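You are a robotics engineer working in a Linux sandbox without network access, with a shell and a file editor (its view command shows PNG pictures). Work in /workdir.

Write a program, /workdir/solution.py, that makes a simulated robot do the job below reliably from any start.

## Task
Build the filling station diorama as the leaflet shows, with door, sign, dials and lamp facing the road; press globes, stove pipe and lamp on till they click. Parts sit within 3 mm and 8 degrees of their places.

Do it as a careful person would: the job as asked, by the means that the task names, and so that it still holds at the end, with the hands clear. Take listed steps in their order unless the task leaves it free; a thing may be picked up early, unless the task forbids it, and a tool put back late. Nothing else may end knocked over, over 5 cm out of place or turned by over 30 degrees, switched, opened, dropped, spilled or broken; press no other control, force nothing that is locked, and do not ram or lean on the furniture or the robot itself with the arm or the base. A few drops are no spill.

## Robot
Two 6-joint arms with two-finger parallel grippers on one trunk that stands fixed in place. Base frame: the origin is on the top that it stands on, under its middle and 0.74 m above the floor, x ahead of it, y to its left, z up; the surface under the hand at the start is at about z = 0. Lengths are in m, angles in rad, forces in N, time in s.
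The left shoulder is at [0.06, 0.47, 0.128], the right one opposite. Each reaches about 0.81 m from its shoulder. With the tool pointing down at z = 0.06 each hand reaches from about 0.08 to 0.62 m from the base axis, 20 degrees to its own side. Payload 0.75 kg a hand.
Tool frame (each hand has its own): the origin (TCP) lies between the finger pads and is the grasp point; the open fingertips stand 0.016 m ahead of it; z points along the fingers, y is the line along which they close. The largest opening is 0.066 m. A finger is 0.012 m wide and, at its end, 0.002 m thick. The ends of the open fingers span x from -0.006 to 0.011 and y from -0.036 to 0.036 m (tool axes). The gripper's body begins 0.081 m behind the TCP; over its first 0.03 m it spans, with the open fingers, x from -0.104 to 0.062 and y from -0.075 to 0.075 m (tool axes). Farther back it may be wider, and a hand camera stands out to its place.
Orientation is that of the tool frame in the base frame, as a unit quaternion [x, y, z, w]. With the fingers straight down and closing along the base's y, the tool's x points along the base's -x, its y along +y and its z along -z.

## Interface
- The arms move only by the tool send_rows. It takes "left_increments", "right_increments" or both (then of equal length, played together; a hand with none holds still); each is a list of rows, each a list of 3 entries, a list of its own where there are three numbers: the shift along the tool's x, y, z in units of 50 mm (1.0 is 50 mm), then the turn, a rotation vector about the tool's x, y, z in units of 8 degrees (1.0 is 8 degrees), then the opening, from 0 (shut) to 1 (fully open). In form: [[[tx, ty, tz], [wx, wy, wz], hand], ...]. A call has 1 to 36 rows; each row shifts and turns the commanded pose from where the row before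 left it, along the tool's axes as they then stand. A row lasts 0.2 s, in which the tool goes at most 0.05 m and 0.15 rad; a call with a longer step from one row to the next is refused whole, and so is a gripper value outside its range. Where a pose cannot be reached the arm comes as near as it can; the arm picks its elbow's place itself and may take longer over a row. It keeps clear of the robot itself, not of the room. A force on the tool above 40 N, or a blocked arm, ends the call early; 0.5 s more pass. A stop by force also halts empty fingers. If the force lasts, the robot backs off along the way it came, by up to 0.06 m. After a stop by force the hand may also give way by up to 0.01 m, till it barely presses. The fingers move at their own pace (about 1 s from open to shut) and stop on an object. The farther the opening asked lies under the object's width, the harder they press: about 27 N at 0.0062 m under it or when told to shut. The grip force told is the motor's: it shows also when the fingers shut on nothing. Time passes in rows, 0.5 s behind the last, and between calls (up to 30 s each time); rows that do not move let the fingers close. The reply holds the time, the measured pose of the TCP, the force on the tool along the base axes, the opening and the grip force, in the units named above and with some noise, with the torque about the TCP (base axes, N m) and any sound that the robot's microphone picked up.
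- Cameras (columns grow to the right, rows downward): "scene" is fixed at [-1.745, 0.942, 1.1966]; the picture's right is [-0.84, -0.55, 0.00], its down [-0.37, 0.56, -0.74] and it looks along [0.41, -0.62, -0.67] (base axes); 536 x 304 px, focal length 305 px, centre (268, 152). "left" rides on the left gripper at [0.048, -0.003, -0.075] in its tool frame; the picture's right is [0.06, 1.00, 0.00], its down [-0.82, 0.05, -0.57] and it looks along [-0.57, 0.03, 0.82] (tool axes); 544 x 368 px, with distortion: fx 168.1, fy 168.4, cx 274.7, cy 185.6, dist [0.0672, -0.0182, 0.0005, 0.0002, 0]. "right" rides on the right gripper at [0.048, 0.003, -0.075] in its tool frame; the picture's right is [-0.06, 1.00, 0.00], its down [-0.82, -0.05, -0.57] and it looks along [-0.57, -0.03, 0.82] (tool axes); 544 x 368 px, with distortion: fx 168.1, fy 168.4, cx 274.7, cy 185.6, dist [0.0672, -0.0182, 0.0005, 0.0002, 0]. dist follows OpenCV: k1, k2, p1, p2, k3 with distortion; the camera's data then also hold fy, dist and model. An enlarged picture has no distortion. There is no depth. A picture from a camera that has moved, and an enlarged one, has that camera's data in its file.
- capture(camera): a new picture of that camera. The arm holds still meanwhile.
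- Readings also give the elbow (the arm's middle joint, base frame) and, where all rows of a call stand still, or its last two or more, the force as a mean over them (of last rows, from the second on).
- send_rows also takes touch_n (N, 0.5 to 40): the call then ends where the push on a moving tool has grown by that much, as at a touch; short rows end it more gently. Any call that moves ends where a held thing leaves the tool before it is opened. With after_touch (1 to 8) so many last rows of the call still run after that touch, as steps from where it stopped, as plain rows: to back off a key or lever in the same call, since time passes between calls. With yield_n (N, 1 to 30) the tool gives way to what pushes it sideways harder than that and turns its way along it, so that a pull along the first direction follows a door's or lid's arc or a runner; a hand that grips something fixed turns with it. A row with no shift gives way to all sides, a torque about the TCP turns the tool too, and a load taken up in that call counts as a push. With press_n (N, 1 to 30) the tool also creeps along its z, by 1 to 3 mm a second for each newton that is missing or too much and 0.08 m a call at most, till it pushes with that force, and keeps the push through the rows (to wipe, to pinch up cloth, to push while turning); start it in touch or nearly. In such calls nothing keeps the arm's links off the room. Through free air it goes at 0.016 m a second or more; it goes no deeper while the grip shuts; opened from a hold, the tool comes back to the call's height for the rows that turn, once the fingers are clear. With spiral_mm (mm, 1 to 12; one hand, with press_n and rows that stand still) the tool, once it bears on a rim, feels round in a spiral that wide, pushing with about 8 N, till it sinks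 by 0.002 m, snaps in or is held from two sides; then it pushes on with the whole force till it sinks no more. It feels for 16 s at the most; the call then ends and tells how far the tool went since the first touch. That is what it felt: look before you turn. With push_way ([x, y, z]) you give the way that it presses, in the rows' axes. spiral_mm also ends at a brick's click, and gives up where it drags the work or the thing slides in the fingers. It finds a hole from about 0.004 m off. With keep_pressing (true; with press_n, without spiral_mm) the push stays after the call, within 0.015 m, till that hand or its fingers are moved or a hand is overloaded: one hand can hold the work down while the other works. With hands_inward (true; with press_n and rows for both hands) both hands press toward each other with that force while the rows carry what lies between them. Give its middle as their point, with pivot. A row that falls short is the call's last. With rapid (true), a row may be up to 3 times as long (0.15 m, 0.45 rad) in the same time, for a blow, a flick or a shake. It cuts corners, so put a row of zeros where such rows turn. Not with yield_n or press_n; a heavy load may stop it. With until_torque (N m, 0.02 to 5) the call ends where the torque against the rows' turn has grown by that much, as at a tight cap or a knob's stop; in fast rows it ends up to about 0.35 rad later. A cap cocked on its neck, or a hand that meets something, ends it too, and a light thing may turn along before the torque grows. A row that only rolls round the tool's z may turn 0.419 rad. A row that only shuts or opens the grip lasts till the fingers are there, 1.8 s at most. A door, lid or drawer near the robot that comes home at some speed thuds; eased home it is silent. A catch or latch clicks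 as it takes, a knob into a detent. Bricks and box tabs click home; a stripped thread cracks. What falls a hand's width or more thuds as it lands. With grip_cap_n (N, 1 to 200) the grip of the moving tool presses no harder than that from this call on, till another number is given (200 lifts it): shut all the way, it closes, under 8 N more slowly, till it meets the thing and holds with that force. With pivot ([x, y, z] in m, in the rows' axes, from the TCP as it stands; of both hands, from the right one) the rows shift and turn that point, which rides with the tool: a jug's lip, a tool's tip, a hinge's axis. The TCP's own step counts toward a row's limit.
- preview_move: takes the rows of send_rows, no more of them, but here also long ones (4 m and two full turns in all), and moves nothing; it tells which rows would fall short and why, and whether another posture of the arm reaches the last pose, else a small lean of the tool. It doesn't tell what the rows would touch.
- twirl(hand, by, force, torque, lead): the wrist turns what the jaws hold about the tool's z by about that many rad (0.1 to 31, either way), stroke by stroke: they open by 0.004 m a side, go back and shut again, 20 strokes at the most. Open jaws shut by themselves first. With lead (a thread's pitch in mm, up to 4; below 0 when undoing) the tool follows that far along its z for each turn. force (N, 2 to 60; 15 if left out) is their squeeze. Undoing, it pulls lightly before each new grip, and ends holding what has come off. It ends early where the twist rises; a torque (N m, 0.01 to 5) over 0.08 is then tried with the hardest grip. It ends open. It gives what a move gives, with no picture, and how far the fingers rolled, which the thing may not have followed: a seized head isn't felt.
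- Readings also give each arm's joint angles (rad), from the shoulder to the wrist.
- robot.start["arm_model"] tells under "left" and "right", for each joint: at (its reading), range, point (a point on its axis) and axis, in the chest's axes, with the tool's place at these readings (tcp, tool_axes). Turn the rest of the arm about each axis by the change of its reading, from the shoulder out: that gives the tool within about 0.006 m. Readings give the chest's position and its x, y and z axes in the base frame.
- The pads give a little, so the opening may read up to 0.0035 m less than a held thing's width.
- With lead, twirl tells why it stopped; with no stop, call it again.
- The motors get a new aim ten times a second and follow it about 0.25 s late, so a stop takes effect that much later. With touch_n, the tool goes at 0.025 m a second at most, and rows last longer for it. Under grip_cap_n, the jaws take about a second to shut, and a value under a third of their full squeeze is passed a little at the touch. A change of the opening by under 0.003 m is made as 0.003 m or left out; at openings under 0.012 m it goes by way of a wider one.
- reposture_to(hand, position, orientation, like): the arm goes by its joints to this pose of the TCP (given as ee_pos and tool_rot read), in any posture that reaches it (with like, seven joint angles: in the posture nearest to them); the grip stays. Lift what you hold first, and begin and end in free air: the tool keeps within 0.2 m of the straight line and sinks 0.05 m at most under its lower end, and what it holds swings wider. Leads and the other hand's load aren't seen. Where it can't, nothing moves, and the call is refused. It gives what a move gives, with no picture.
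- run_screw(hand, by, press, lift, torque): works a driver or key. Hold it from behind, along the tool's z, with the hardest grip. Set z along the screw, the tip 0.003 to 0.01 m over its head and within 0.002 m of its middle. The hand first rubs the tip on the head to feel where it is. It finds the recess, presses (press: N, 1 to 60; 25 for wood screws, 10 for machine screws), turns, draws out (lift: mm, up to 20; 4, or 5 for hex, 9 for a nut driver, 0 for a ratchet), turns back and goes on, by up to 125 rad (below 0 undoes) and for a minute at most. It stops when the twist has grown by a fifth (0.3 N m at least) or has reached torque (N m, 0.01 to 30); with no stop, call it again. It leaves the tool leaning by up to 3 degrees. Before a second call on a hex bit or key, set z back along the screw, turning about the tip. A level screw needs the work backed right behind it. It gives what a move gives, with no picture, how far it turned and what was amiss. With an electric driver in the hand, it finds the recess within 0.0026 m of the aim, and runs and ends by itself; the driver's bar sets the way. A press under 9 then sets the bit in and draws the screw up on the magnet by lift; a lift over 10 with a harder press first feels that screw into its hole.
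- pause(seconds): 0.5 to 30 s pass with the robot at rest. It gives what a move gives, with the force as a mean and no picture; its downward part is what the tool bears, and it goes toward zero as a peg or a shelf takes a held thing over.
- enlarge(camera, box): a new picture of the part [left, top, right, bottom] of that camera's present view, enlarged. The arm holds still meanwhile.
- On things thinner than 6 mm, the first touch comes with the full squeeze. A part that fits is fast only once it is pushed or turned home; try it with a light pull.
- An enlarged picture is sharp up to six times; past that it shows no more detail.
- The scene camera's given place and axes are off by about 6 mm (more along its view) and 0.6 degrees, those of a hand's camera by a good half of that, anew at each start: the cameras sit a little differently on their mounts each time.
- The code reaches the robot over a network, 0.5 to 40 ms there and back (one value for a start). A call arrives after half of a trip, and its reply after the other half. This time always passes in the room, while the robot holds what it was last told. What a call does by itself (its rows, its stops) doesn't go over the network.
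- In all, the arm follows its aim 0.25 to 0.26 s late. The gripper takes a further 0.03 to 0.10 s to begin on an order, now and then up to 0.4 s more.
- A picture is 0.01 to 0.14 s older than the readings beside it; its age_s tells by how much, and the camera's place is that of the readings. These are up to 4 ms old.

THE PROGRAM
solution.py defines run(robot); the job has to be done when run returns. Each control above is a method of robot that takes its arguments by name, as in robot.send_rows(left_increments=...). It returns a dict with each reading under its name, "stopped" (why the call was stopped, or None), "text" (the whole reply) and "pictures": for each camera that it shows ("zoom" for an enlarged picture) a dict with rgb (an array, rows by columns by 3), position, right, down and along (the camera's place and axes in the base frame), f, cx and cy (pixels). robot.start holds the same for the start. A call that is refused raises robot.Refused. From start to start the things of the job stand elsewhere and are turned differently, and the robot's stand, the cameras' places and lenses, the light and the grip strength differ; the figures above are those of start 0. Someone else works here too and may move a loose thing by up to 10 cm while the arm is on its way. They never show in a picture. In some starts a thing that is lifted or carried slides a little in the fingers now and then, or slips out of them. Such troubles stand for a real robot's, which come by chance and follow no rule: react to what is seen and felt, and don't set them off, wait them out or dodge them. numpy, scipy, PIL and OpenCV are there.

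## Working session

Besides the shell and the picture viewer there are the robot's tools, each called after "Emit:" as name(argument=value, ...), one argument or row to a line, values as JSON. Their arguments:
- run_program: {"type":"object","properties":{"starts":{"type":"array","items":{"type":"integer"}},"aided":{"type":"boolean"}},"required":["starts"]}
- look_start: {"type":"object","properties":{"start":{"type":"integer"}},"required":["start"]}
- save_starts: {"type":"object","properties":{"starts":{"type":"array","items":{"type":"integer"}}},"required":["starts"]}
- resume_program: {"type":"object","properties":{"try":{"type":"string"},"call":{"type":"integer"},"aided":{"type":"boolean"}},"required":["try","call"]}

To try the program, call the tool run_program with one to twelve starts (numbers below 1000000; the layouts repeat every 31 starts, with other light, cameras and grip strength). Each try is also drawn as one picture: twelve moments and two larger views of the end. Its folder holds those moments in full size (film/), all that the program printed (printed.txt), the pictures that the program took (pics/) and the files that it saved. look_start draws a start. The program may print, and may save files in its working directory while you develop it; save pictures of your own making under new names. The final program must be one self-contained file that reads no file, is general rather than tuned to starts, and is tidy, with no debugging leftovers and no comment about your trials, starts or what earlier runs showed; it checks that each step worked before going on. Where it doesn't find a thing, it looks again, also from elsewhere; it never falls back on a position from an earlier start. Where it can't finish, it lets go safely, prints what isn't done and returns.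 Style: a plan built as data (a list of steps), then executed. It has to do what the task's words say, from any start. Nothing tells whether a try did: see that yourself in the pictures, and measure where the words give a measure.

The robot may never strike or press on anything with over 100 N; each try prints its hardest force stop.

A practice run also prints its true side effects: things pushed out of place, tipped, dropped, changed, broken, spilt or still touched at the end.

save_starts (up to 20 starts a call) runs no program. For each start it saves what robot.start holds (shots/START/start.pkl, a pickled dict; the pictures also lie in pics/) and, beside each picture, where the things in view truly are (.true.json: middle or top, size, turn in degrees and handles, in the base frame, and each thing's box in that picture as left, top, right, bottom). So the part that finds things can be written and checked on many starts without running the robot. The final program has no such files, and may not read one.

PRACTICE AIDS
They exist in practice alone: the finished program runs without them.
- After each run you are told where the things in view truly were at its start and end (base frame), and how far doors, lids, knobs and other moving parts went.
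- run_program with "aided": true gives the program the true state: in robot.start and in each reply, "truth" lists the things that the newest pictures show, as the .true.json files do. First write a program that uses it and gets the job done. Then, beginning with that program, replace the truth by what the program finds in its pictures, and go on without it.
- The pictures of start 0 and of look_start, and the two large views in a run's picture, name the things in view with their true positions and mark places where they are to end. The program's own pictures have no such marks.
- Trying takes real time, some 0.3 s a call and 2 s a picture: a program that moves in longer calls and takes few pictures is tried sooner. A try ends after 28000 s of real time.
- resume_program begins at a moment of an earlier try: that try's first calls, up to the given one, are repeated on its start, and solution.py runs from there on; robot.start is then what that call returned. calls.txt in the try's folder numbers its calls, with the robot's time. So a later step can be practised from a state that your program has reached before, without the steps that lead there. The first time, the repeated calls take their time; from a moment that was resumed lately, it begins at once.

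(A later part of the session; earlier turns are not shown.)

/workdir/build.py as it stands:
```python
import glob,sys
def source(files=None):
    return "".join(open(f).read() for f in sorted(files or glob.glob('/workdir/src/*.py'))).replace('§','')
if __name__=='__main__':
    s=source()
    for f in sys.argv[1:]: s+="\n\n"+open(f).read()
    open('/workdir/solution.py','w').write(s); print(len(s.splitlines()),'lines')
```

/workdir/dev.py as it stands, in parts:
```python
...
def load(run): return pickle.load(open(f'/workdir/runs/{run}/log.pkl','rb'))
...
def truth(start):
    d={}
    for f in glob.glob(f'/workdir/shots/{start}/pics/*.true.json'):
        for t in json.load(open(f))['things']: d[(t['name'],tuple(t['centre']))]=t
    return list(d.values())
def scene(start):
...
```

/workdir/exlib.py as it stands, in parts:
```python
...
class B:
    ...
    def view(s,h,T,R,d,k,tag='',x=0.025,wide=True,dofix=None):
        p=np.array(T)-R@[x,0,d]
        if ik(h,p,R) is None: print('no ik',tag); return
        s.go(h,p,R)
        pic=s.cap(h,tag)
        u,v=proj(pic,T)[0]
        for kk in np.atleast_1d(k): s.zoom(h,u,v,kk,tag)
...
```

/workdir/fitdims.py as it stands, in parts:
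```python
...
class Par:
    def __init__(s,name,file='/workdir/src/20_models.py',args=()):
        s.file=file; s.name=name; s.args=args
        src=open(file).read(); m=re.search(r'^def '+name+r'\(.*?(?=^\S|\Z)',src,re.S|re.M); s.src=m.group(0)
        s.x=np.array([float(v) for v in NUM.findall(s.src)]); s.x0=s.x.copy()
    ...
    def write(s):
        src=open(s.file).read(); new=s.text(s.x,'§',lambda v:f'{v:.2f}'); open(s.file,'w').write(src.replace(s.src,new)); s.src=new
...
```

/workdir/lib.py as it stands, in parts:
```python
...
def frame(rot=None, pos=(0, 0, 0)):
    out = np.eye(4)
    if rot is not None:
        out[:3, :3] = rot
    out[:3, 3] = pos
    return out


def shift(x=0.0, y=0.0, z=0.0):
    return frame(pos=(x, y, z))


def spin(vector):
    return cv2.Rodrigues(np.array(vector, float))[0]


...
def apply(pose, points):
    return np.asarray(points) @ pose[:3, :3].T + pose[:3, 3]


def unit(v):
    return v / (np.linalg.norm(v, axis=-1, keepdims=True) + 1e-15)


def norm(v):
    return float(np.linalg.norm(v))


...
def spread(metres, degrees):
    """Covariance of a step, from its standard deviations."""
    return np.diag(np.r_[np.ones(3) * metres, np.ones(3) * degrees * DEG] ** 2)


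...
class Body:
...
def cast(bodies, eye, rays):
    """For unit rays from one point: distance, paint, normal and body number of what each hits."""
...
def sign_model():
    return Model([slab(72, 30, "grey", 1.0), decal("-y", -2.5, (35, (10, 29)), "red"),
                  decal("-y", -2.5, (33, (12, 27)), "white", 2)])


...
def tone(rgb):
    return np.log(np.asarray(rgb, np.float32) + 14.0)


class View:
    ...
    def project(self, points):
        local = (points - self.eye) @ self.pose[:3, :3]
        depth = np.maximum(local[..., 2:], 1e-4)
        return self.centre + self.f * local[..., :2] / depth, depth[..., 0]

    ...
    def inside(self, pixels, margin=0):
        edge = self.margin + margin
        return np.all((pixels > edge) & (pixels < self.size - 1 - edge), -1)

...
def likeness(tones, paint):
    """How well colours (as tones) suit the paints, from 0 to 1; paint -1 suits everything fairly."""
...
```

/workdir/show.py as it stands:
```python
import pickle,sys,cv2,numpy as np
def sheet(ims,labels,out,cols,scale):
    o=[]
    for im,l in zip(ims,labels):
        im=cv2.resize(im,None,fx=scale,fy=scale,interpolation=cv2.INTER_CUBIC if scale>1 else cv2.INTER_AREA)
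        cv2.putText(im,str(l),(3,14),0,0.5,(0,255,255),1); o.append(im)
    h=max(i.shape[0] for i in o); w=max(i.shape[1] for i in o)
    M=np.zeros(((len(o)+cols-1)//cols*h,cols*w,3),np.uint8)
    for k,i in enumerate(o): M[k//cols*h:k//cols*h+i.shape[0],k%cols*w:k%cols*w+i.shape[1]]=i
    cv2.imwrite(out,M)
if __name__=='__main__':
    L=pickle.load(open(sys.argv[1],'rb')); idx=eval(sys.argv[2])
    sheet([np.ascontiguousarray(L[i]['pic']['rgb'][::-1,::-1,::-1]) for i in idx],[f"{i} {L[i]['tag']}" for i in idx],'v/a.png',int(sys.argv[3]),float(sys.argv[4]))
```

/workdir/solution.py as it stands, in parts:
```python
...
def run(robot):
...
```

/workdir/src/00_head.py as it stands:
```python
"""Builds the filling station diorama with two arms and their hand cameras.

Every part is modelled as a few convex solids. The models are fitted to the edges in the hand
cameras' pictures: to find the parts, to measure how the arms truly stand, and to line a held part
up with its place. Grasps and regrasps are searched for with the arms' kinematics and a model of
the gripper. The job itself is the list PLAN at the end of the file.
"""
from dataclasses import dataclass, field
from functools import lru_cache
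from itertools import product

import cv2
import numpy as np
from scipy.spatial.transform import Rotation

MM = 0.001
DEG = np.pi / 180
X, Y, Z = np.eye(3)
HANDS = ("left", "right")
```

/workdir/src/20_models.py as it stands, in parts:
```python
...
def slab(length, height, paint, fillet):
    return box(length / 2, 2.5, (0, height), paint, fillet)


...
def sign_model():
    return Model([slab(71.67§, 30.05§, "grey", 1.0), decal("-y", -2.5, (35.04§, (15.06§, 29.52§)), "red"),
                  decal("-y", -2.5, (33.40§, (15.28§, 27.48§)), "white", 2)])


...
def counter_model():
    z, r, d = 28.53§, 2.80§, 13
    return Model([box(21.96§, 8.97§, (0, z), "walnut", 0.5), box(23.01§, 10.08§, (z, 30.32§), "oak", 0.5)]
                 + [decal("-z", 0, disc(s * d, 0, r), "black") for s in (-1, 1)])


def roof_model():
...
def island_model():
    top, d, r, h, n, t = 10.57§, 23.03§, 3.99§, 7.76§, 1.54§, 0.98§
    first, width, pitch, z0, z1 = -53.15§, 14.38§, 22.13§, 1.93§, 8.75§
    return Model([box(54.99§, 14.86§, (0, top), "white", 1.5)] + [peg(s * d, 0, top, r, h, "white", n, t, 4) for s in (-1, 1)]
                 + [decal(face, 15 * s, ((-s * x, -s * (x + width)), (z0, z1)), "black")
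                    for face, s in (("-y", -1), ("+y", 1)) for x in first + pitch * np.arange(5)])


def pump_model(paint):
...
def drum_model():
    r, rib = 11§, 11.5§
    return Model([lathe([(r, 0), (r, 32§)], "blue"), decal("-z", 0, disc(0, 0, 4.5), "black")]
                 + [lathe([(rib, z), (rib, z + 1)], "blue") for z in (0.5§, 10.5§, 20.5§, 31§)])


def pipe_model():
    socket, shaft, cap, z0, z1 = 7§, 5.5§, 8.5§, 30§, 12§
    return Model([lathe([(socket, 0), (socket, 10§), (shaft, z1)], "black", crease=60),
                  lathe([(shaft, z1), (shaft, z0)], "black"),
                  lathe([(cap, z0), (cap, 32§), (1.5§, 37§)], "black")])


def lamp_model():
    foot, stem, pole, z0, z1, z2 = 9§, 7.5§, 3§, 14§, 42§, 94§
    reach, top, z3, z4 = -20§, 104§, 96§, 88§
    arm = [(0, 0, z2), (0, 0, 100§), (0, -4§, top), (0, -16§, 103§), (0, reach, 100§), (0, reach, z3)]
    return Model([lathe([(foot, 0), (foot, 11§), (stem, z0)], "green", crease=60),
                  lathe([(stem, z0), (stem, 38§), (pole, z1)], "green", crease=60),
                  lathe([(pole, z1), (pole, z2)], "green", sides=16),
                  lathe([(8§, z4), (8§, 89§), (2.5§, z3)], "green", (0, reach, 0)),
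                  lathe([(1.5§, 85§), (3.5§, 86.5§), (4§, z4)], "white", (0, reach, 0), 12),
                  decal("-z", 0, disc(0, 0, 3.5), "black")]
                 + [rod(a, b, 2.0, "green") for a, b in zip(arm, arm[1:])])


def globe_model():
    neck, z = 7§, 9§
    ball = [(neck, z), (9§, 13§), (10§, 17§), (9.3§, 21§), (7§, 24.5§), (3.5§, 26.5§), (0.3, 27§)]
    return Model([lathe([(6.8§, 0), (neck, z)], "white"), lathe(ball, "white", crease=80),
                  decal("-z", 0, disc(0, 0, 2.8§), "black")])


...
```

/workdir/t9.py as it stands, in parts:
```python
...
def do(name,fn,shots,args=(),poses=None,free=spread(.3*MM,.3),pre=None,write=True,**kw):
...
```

View /workdir/v/a.png

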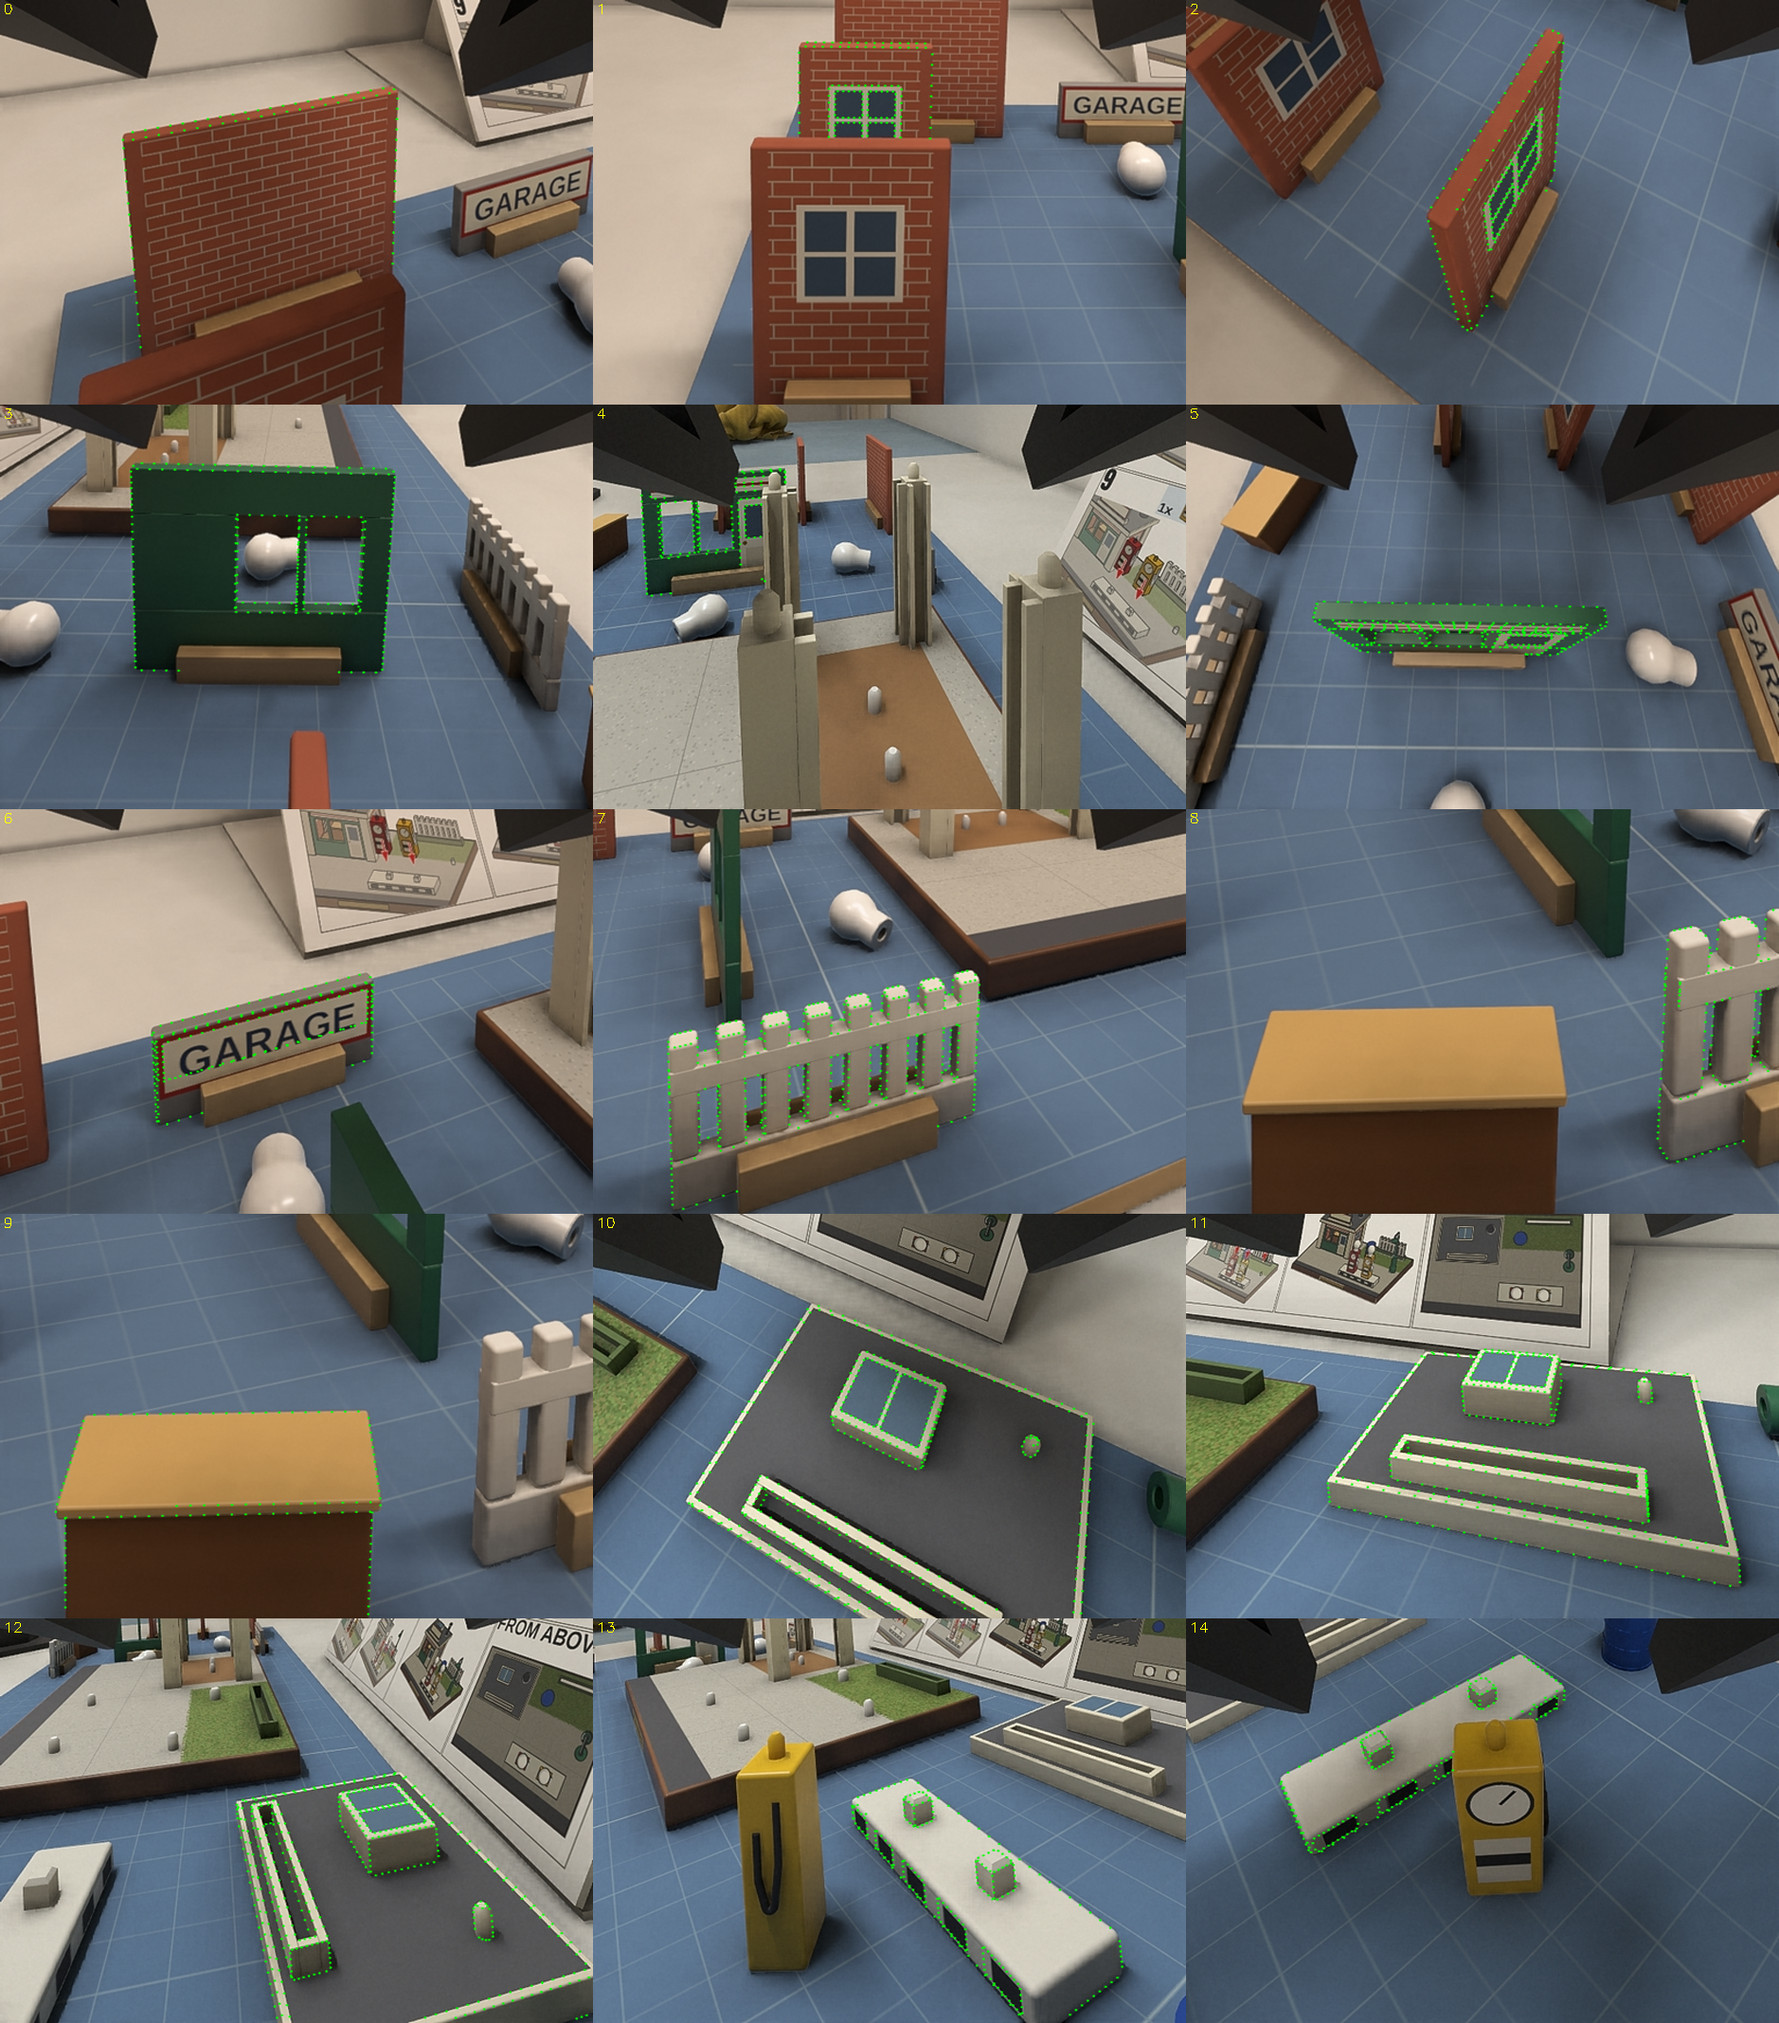

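```bash
cd /workdir; python - <<'E'
from dev import *
L=load('009_start1'); K=load('009_start2')
sheet([np.ascontiguousarray(e['pic']['rgb'][::-1,::-1,::-1]) for e in [L[0],L[1],L[3],L[5],L[7],L[9],L[13],L[17],K[1]]],[0,1,3,5,7,9,13,17,'2:1'],'v/a.png',3,1.1)
for st in(1,2): print([(t['name'],t['centre'],t['yaw'],t['tilt']) for t in truth(st) if t.get('tilt',0)>0])
for r in('009_start1','009_start17'): print({(t['name'],tuple(t['centre']),t['yaw'],t['tilt']) for e in load(r) for t in e['truth'] or [] if 'lamp' in t['name']})
E
```

```text
[('shop counter', [0.2, 0.306, 0.021], -158.0, 15), ('red petrol pump', [0.181, -0.257, 0.009], 121.0, 90), ('oil drum', [0.276, -0.438, 0.011], -176.0, 91), ('stove pipe', [0.254, -0.338, 0.017], -9.0, 89), ('pump globe', [0.193, 0.257, 0.009], 61.0, 78), ('street lamp', [0.391, -0.403, 0.014], -89.0, 100)]
[('shop counter', [0.176, 0.4, 0.01], 7.0, 88), ('stove pipe', [0.289, -0.374, 0.017], 165.0, 89), ('pump globe', [0.289, 0.162, 0.018], -11.0, 80), ('street lamp', [0.343, -0.398, 0.013], -85.0, 93)]
{('street lamp', (0.391, -0.403, 0.014), -89.0, 100)}
{('street lamp', (0.518, -0.368, 0.013), -8.0, 93)}
```

View /workdir/v/a.png

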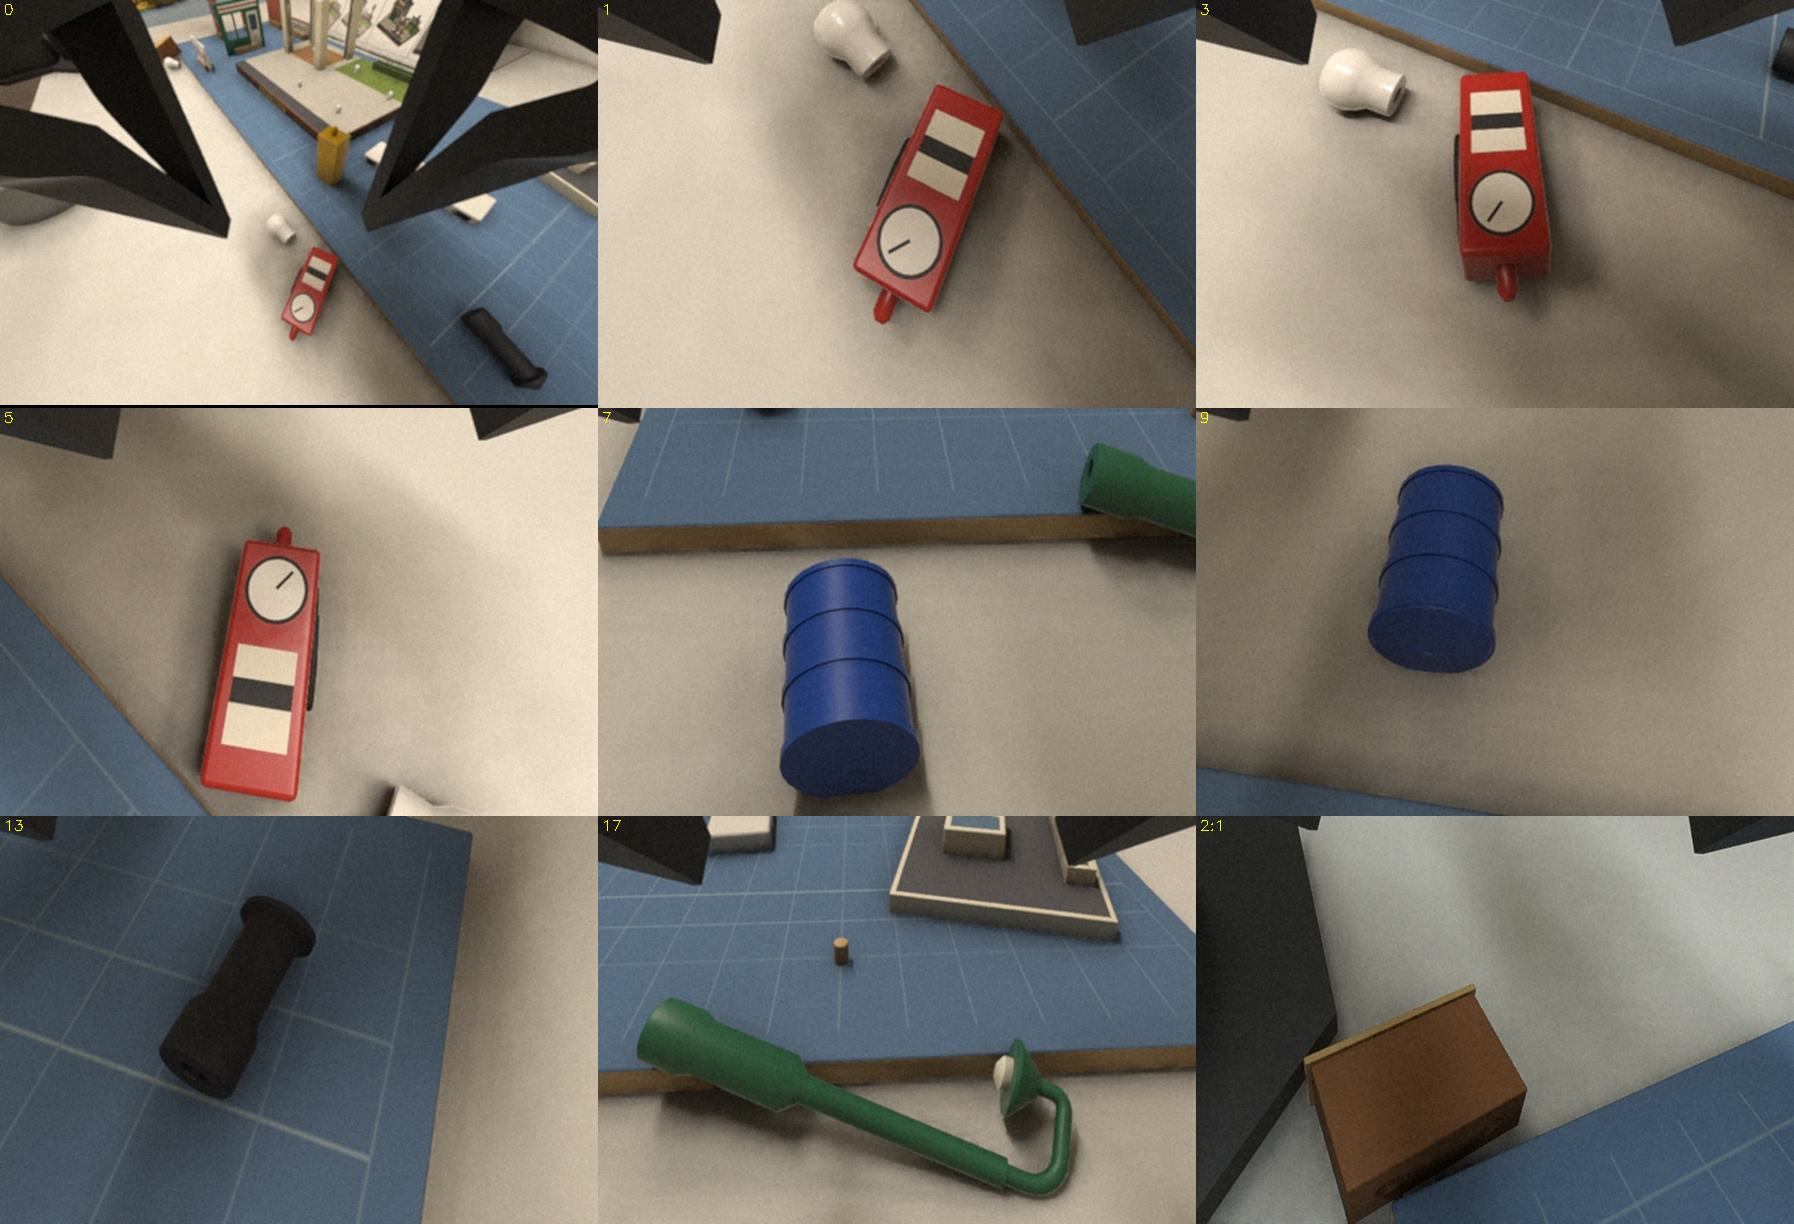

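```bash
cd /workdir; cat > src/35_detect.py <<'E'


# ---------------------------------------------------------------- the lie of the land

class Relief:
    """The height of the given bodies over each square millimetre of the table."""
    CORNER, SHAPE = np.array([-0.15, -0.8]), (1600, 900)
    MARGINS = np.array([0, 1, 2, 3, 5, 7, 10, 14])

    def __init__(self, bodies):
        self.height = np.zeros(self.SHAPE, np.float32)
        tops = [(apply(b.pose, s.points), s.fillet) for b in bodies for s in b.model.firm]
        for points, fillet in sorted(tops, key=lambda top: top[0][:, 2].max() + top[1]):
            corners = (points[:, None, :2] + fillet * np.array([[1, 0], [0, 1], [-1, 0], [0, -1]])).reshape(-1, 2)
            hull = cv2.convexHull(np.int32((corners - self.CORNER) / MM * 16))
            cv2.fillConvexPoly(self.height, hull, float(points[:, 2].max() + fillet), shift=4)

    def cells(self, points):
        x, y = (np.clip(((points[..., k] - self.CORNER[k]) / MM + 0.5).astype(int), 0, self.SHAPE[1 - k] - 1)
                for k in (0, 1))
        return y, x

    def under(self, points):
        return self.height[self.cells(points)]

    @cached_property
    def swollen(self):
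        """The relief grown sideways by each of the margins, and upward by half as much."""
        grown, layers = self.height, []
        for margin in range(self.MARGINS[-1] + 1):
            if margin in self.MARGINS:
                layers.append(grown + np.float32(margin * MM / 2))
            grown = cv2.dilate(grown, cv2.getStructuringElement((cv2.MORPH_CROSS, cv2.MORPH_RECT)[margin % 2], (3, 3)))
        return np.stack(layers, -1)

    def room(self, points):
        """The margin that each point keeps from the relief; below zero if it lies inside."""
        clear = np.sum(points[..., 2:] > self.swollen[self.cells(points)], -1)
        return np.r_[-1, self.MARGINS][clear] * MM


@lru_cache(None)
def skin(model, count=200):
    """Points spread evenly over a model's surface, with their normals and paints, and its area."""
    rng = np.random.default_rng(0)
    body, hits, shadow = Body(model, np.eye(4)), [], []
    for way in unit(np.array([w for w in product((-1.0, 0.0, 1.0), repeat=3) if any(w)])):
        across = np.linalg.svd(way[None])[2][1:]
        eye = model.middle + 2.0 * way
        rays = unit(rng.uniform(-1, 1, (1500, 2)) @ across * model.radius - 2.0 * way)
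        dist, paint, normal, owner = cast([body], eye, rays)
        hits.append(np.c_[eye + dist[:, None] * rays, normal, paint][owner == 0])
        shadow.append(np.mean(owner == 0) * 4 * model.radius ** 2)
    hits = rng.permutation(np.concatenate(hits))[:12 * count]
    chosen, far = [0], np.full(len(hits), np.inf)
    while len(chosen) < count:
        far = np.minimum(far, np.sum((hits[:, :3] - hits[chosen[-1], :3]) ** 2, 1))
        chosen.append(int(far.argmax()))
    hits = hits[chosen]
    return hits[:, :3], hits[:, 3:6], hits[:, 6].astype(int), 4 * np.mean(shadow)


def settle(model, pose, ground, sway=16.0):
    """The pose near the given one in which a part comes to rest on the ground."""
    points = np.concatenate([model.points, skin(model)[0]])
    pad = np.r_[model.pad, np.zeros(len(points) - len(model.pad))]
    centre = skin(model)[0].mean(0)
    for span in (sway, sway / 3, sway / 9):
        tilts = np.array([(a, b, 0) for a, b in product(np.linspace(-span, span, 7) * DEG, repeat=2)])
        rots = Rotation.from_rotvec(tilts).as_matrix() @ pose[:3, :3]
        middle = apply(pose, centre)
        world = (points - centre) @ rots.transpose(0, 2, 1) + middle
        lift = (ground.under(world) + pad - world[..., 2]).max(1)
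        best = np.argmin(lift + 2 * MM * np.sum(tilts ** 2, 1))
        pose = frame(rots[best], middle + lift[best] * Z - rots[best] @ centre)
    return pose


# ---------------------------------------------------------------- finding loose parts

class Clues:
    """What a view says for and against something standing in front of the known bodies."""
    STEP = 2

    def __init__(self, view, known):
        self.view = view
        u, v = np.meshgrid(*(np.arange(0, n, self.STEP, dtype=float) for n in view.size))
        pixels = np.stack([u, v], -1)
        coarse = pixels[::2, ::2]
        dist, paint, _, _ = cast(known + view.hand, view.eye, view.rays(coarse.reshape(-1, 2)))
        self.dist, paint = (np.kron(x.reshape(coarse.shape[:2]), np.ones((2, 2), int))[:len(u), :u.shape[1]]
                            for x in (dist, paint))
        self.dist = cv2.erode(self.dist, np.ones((3, 3)))
        self.tones = tone(view.colours(pixels))
        fits = [likeness(self.tones, np.roll(paint, by, axis)) for by, axis in product((-1, 1), (0, 1))]
        self.usual = np.maximum(np.max(fits, 0), 0.35)
        self.maps = {}

    def look_up(self, points):
        pixels, _ = self.view.project(points)
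        u, v = (np.clip((pixels[..., k] / self.STEP + 0.5).astype(int), 0, self.dist.shape[1 - k] - 1) for k in (0, 1))
        open_to_view = np.linalg.norm(points - self.view.eye, axis=-1) < self.dist[v, u] + 6 * MM
        return v, u, self.view.inside(pixels) & open_to_view

    def colour(self, model, poses):
        """For each pose the share of the part's picture that is better explained by it, less the rest."""
        points, normals, paints, _ = skin(model)
        kinds, which = np.unique(paints, return_inverse=True)
        if model not in self.maps:
            self.maps[model] = np.stack([likeness(self.tones, k) - self.usual for k in kinds], -1)
        turned = poses[:, :3, :3].transpose(0, 2, 1)
        world = points @ turned + poses[:, None, :3, 3]
        facing = np.maximum(np.sum((normals @ turned) * unit(self.view.eye - world), -1), 0)
        v, u, seen = self.look_up(world)
        return 4 * np.mean(facing * seen * self.maps[model][v, u, which], 1)

    def ring(self, centres, radius):
        """How clearly the outline of a ball shows at each of the centres."""
        if "slope" not in self.maps:
            light = cv2.GaussianBlur(tone(self.view.soft).mean(2), (0, 0), 0.8)
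            self.maps["slope"] = np.stack(np.gradient(light)[::-1], -1)
        sight = unit(centres - self.view.eye)
        first = unit(np.cross(sight, self.view.pose[:3, 0]))
        angle = np.arange(16)[:, None] * np.pi / 8
        points = centres[:, None] + radius * (np.cos(angle) * first[:, None] + np.sin(angle) * np.cross(sight, first)[:, None])
        pixels, _ = self.view.project(points)
        outward = unit(pixels - pixels.mean(1, keepdims=True))
        u, v = (np.clip((pixels[..., k] + 0.5).astype(int), 0, self.view.size[k] - 1) for k in (0, 1))
        slope = self.maps["slope"][v, u]
        radial = np.sum(slope * outward, -1) ** 2
        total = np.sum(slope ** 2, -1)
        value = (1.6 * radial - 0.8 * total) / (total + 0.012 ** 2) - 0.1
        return np.mean(value * self.look_up(points)[2], 1)


def resting(kind, rests, places, ground):
    """Poses of a part lying in the numbered ways with its middle over places (x, y, turn)."""
    rots = Rotation.from_euler("z", places[:, 2:]).as_matrix() @ kind.rests[rests]
    drop = np.array([((kind.model.points - kind.model.middle) @ r[2] - kind.model.pad).min() for r in kind.rests])
    poses = np.tile(np.eye(4), (len(places), 1, 1))
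    poses[:, :3, :3] = rots
    poses[:, :3, 3] = np.c_[places[:, :2], ground.under(places) - drop[rests]] - rots @ kind.model.middle
    return poses


def peaks(values, places, apart, count):
    """The numbers of the best few places that lie apart from one another."""
    values, chosen = values.copy(), []
    while len(chosen) < count and values.max() > -np.inf:
        chosen.append(int(values.argmax()))
        values[np.linalg.norm(places - places[chosen[-1]], axis=1) < apart] = -np.inf
    return chosen


def lattice(area, step):
    x, y = np.meshgrid(*(np.arange(low, high, step) for low, high in zip(*area)))
    return np.c_[x.ravel(), y.ravel()]


def guess_balls(kind, clues, area, ground, count):
    """Likely poses of a globe: where a ball's outline shows, with its neck any way round."""
    def merit(places):
        centres = np.c_[places, ground.under(places) + BALL_RADIUS]
        poses = np.tile(shift(z=-BALL_HEIGHT), (len(places), 1, 1))
        poses[:, :3, 3] += centres
        ring = sum(c.ring(centres, BALL_RADIUS) for c in clues)
        good = np.argsort(-ring)[:400]
        ring[good] += 0.5 * sum(c.colour(kind.model, poses[good]) for c in clues)
        return ring, centres

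    places = lattice(area, 1.5 * MM)
    values, centres = (np.concatenate(x) for x in zip(*map(merit, np.array_split(places, len(places) // 20000 + 1))))
    rots = [kind.rests[0], kind.rests[2]] + [spin(Z * a) @ kind.rests[1] for a in np.arange(10) * np.pi / 5]
    return [[frame(rot, centres[k] - rot @ (BALL_HEIGHT * Z)) for rot in rots]
            for k in peaks(values, places, 15 * MM, count)]


def guess(kind, clues, area, ground, count):
    """Likely poses of a part by its colours, in groups that share a place."""
    if kind.ball:
        return guess_balls(kind, clues, area, ground, count)
    rng = np.random.default_rng(0)
    model, size = kind.model, 3 * MM
    cells = lattice(area, size)
    heat = np.zeros(len(cells))
    for c in clues:
        c.colour(model, np.eye(4)[None])
        best = cv2.blur(c.maps[model].max(-1), (3, 3))
        for height in (0.3, 0.8):
            v, u, seen = c.look_up(np.c_[cells, ground.under(cells) + height * (model.high - model.low).min()])
            heat += best[v, u] * seen
    groups = []
    for k in peaks(heat, cells, model.radius, count):
        rests = rng.integers(len(kind.rests), size=900)
        places = np.c_[cells[k] + rng.normal(size=(900, 2)) * model.radius * 0.35, rng.uniform(-np.pi, np.pi, 900)]
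        for jitter in (1.0, 0.5, 0.25, 0.12, 0.0):
            poses = resting(kind, rests, places, ground)
            values = sum(c.colour(model, poses) for c in clues)
            marks = np.c_[poses[:, :3, 2], poses[:, :3, 0] * (kind.turns == 1),
                          poses[:, :3, 0] * poses[:, [1, 2, 0], 0] * (kind.turns == 2) * 2,
                          poses[:, :3, 0] ** 2 * (kind.turns == 2)]
            keep = peaks(values, marks, 0.6, 12 if jitter else 6)
            if jitter:
                rests, places = np.repeat(rests[keep], 25), np.repeat(places[keep], 25, 0)
                noise = rng.normal(size=places.shape) * jitter * [0.2 * model.radius, 0.2 * model.radius, 0.35]
                noise[::25] = 0
                places = places + noise
        groups.append([poses[j] for j in keep if values[j] > values[keep[0]] - 0.25 * abs(values[keep[0]])])
    return groups


@dataclass
class Find:
    pose: np.ndarray
    cov: np.ndarray
    edges: float
    colour: float

    @property
    def merit(self):
        return self.edges + 0.5 * self.colour


def examine(kind, pose, clues, known, ground, doubt=(3 * MM, 8.0)):
    """Fits a part that rests on the ground to the views, beginning at the given pose."""
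    views, model = [c.view for c in clues], kind.model
    shifts, turns = doubt
    for _ in range(2):
        body = Body(model, settle(model, pose, ground))
        found = fit(views, [body], known, body.middle, spread([shifts, shifts, 0.8 * MM], [3, 3, turns]), spacing=5.0)
        pose, shifts, turns = found.move @ body.pose, 1.5 * MM, 3.0
        if found.support < 0.2:
            break
    colours = [c.colour(model, pose[None])[0] for c in clues]
    shown = sum(c.look_up(apply(pose, skin(model)[0]))[2].mean() for c in clues)
    return Find(pose, found.cov, found.support * min(1.0, found.count / 25), sum(colours) / max(shown, 0.7))


def search(kind, clues, known, ground, area, count):
    """The best fit at each of the few most likely places in an area, best first."""
    finds = []
    for poses in guess(kind, clues, area, ground, count):
        middle = apply(poses[0], kind.model.middle)
        near = [c for c in clues if c.look_up(middle[None] + 4 * MM * Z)[2][0]]
        near.sort(key=lambda c: norm(middle - c.view.eye) / c.view.f)
        if near:
            finds.append(max((examine(kind, pose, near[:2], known, ground) for pose in poses), key=lambda f: f.merit))
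    return sorted(finds, key=lambda f: -f.merit)
E
sed -i 's/from functools import lru_cache/from functools import cached_property, lru_cache/' src/00_head.py
cat > src/25_kit.py <<'E'


BALL_RADIUS, BALL_HEIGHT = 10 * MM, 17 * MM
UPRIGHT, UPSIDE_DOWN = np.eye(3), spin(X * np.pi)
ON_FACE, ON_BACK, ON_LEFT, ON_RIGHT = (spin(axis * np.pi / 2) for axis in (X, -X, -Y, Y))


@dataclass(eq=False)
class Kind:
    """What is known of a part beforehand. `turns`: in how many ways round it fits (0: any)."""
    model: Model
    rests: list
    turns: int
    ball: bool = False

    def __post_init__(self):
        self.rests = np.array(self.rests)


KINDS = {
    "counter": Kind(counter_model(), [UPRIGHT, ON_FACE, ON_LEFT, UPSIDE_DOWN], 2),
    "roof": Kind(roof_model(), [UPRIGHT], 1),
    "island": Kind(island_model(), [UPRIGHT], 2),
    "red pump": Kind(pump_model("red"), [UPRIGHT, ON_FACE, ON_BACK, ON_LEFT, ON_RIGHT], 1),
    "yellow pump": Kind(pump_model("yellow"), [UPRIGHT, ON_FACE, ON_BACK, ON_LEFT, ON_RIGHT], 1),
    "drum": Kind(drum_model(), [UPRIGHT, ON_FACE], 0),
    "pipe": Kind(pipe_model(), [UPRIGHT, ON_FACE], 0),
    "lamp": Kind(lamp_model(), [UPRIGHT, ON_LEFT, ON_RIGHT], 1),
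    "globe": Kind(globe_model(), [UPRIGHT, spin(X * 80 * DEG), UPSIDE_DOWN], 0, ball=True),
}
E
python - <<'E'
s=open('src/20_models.py').read()
s=s.replace("(15.06§, 29.52§)","(9§, 29.3§)").replace("(15.28§, 27.48§)","(10.8§, 27.5§)").replace("slab(71.67§, 30.05§","slab(72, 30")
s=s.replace("10.57§, 23.03§, 3.99§, 7.76§, 1.54§, 0.98§","11§, 23.03§, 3.99§, 9§, 2§, 0.6§").replace("-53.15§, 14.38§, 22.13§, 1.93§, 8.75§","-53§, 11§, 21.5§, 1.93§, 8.75§")
s=s.replace("(0, 0, 3.5), \"black\")","(0, 0, 3.5§), \"black\")").replace("reach, top, z3, z4 = -20§, 104§, 96§, 88§","reach, top, z3, z4 = -20§, 104§, 95§, 89§")
open('src/20_models.py','w').write(s)
E
cat > t10.py <<'E'
from t9 import *
import t9
TN={'red pump':'red petrol pump','yellow pump':'yellow petrol pump','drum':'oil drum','pipe':'stove pipe','lamp':'street lamp','globe':'pump globe','counter':'shop counter'}
def find(k,run,zs,xy):
    st=int(run.split('start')[1]); G=groups(None,[(run,z) for z in zs],{st:np.eye(4)}); S=[b for b in scene(st) if b.name!=TN[k]]
    ground=Relief([b for b in S if b.name in('board',)]); t=time.time()
    cl=[Clues(g['views'][1],S+[TABLE]) for g in G]
    f=search(KINDS[k],cl,S+[TABLE],ground,(np.array(xy)-.04,np.array(xy)+.04),1)[0]
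    print(k,run,apply(f.pose,KINDS[k].model.middle),xy,f.pose[:3,2],round(f.edges,2),round(f.colour,2),round(time.time()-t,1))
    return {(run,z):f.pose for z in zs}
fr=spread(3*MM,3)
ims=do('garage sign','sign_model',[(A,9),(A,11),(A,13),(B,39),(B,35)],sched=((4,1.5),(4,.8),(3,.6)))[:1]
ims+=do('pump island','island_model',[(A,50),(A,52),(A,58),(B,27),(B,29),(B,33)],sched=((6,2),(5,1.2),(4,.8),(3,.6)))[1:2]
ims+=do('yellow petrol pump','pump_model',[(A,50),(A,52),(A,58),(B,27),(B,29),(C,21),(E,5)],args=('yellow',),free=spread(1*MM,.5))[2:4]
ims+=do('oil drum','drum_model',[(A,60),(B,33)],free=spread(1*MM,.5))[:1]
P=find('lamp',B,[17,19,21,23],(.518,-.368)); P.update(find('lamp',C,[17,19],(.391,-.403)))
ims+=do(None,'lamp_model',list(P),poses=P,free=fr)[0:5:2]
P=find('pipe',B,[25],(.218,-.409)); P.update(find('pipe',C,[11,13,15],(.254,-.338)))
ims+=do(None,'pipe_model',list(P),poses=P,free=fr)[0:2]
P=find('globe',A,[27,29,19],(.343,.16))
ims+=do(None,'globe_model',list(P),poses=P,free=fr)[0:2]
find('red pump',C,[1,3],(.181,-.257)); find('drum',C,[7,9],(.276,-.438)); find('counter',E,[1,3],(.176,.4));  find('globe',C,[1,3],(.2,-.22))
sheet(ims,range(len(ims)),'v/a.png',3,1)
E
cp src/20_models.py v/models_bak.py; rm -f v/a.png; time python t10.py | grep -v rms
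```

```text
def sign_model():
    return Model([slab(72, 30, "grey", 1.0), decal("-y", -2.5, (35.05, (9.69, 29.48)), "red"),
                  decal("-y", -2.5, (33.44, (10.99, 27.45)), "white", 2)])
def island_model():
    top, d, r, h, n, t = 10.76, 23.04, 3.99, 9.20, 2.21±0.2, 0.71
    first, width, pitch, z0, z1 = -53.20, 13.08, 21.34, 1.95, 9.18
    return Model([box(54.95, 14.87, (0, top), "white", 1.5)] + [peg(s * d, 0, top, r, h, "white", n, t, 4) for s in (-1, 1)]
                 + [decal(face, 15 * s, ((-s * x, -s * (x + width)), (z0, z1)), "black")
                    for face, s in (("-y", -1), ("+y", 1)) for x in first + pitch * np.arange(5)])
def pump_model(paint):
    w, d, top, zc = 10.93, 8.39, 53.78, 41.60
    hose = [(w, -3.18, 37.92±0.8), (w, -3.29, 24.38±0.2), (w, 0.09, 15.68±0.2), (w, 2.84, 28.59±0.3), (w, 2.85, 44.95±0.8)]
    lw = 7.54
    return Model([box(w, d, (0, top), paint, 1.2), peg(0, 0, top, 2.47, 6.91, paint, 1.45, 0.50),
                  decal("-y", -d, disc(0, zc, 8.50), "black"), decal("-y", -d, disc(0, zc, 7.58), "white", 2),
                  decal("-y", -d, (lw, (7.47, 27.73)), "white"), decal("-y", -d, (lw, (15.57, 20.64)), "black", 2),
                  decal("-z", 0, (4, 4), "black")]
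                 + [rod(a, b, 1.1, "black") for a, b in zip(hose, hose[1:])])
def drum_model():
    r, rib = 11.98, 12.07
    return Model([lathe([(r, 0), (r, 32.49)], "blue"), decal("-z", 0, disc(0, 0, 4.5), "black")]
                 + [lathe([(rib, z), (rib, z + 1)], "blue") for z in (0.11, 10.93±0.3, 21.02±0.3, 31.30)])Traceback (most recent call last):
  File "/workdir/t10.py", line 16, in <module>
    P=find('lamp',B,[17,19,21,23],(.518,-.368)); P.update(find('lamp',C,[17,19],(.391,-.403)))
  File "/workdir/t10.py", line 8, in find
    f=search(KINDS[k],cl,S+[TABLE],ground,(np.array(xy)-.04,np.array(xy)+.04),1)[0]
      ~~~~~~~~~~~~~~~~~~~~~~~~~~~~~~~~~~~~~~~~~~~~~~~~~~~~~~~~~~~~~~~~~~~~~~~~~~^^^
IndexError: list index out of range

real	0m4.903s
user	0m7.548s
sys	0m0.180s
```

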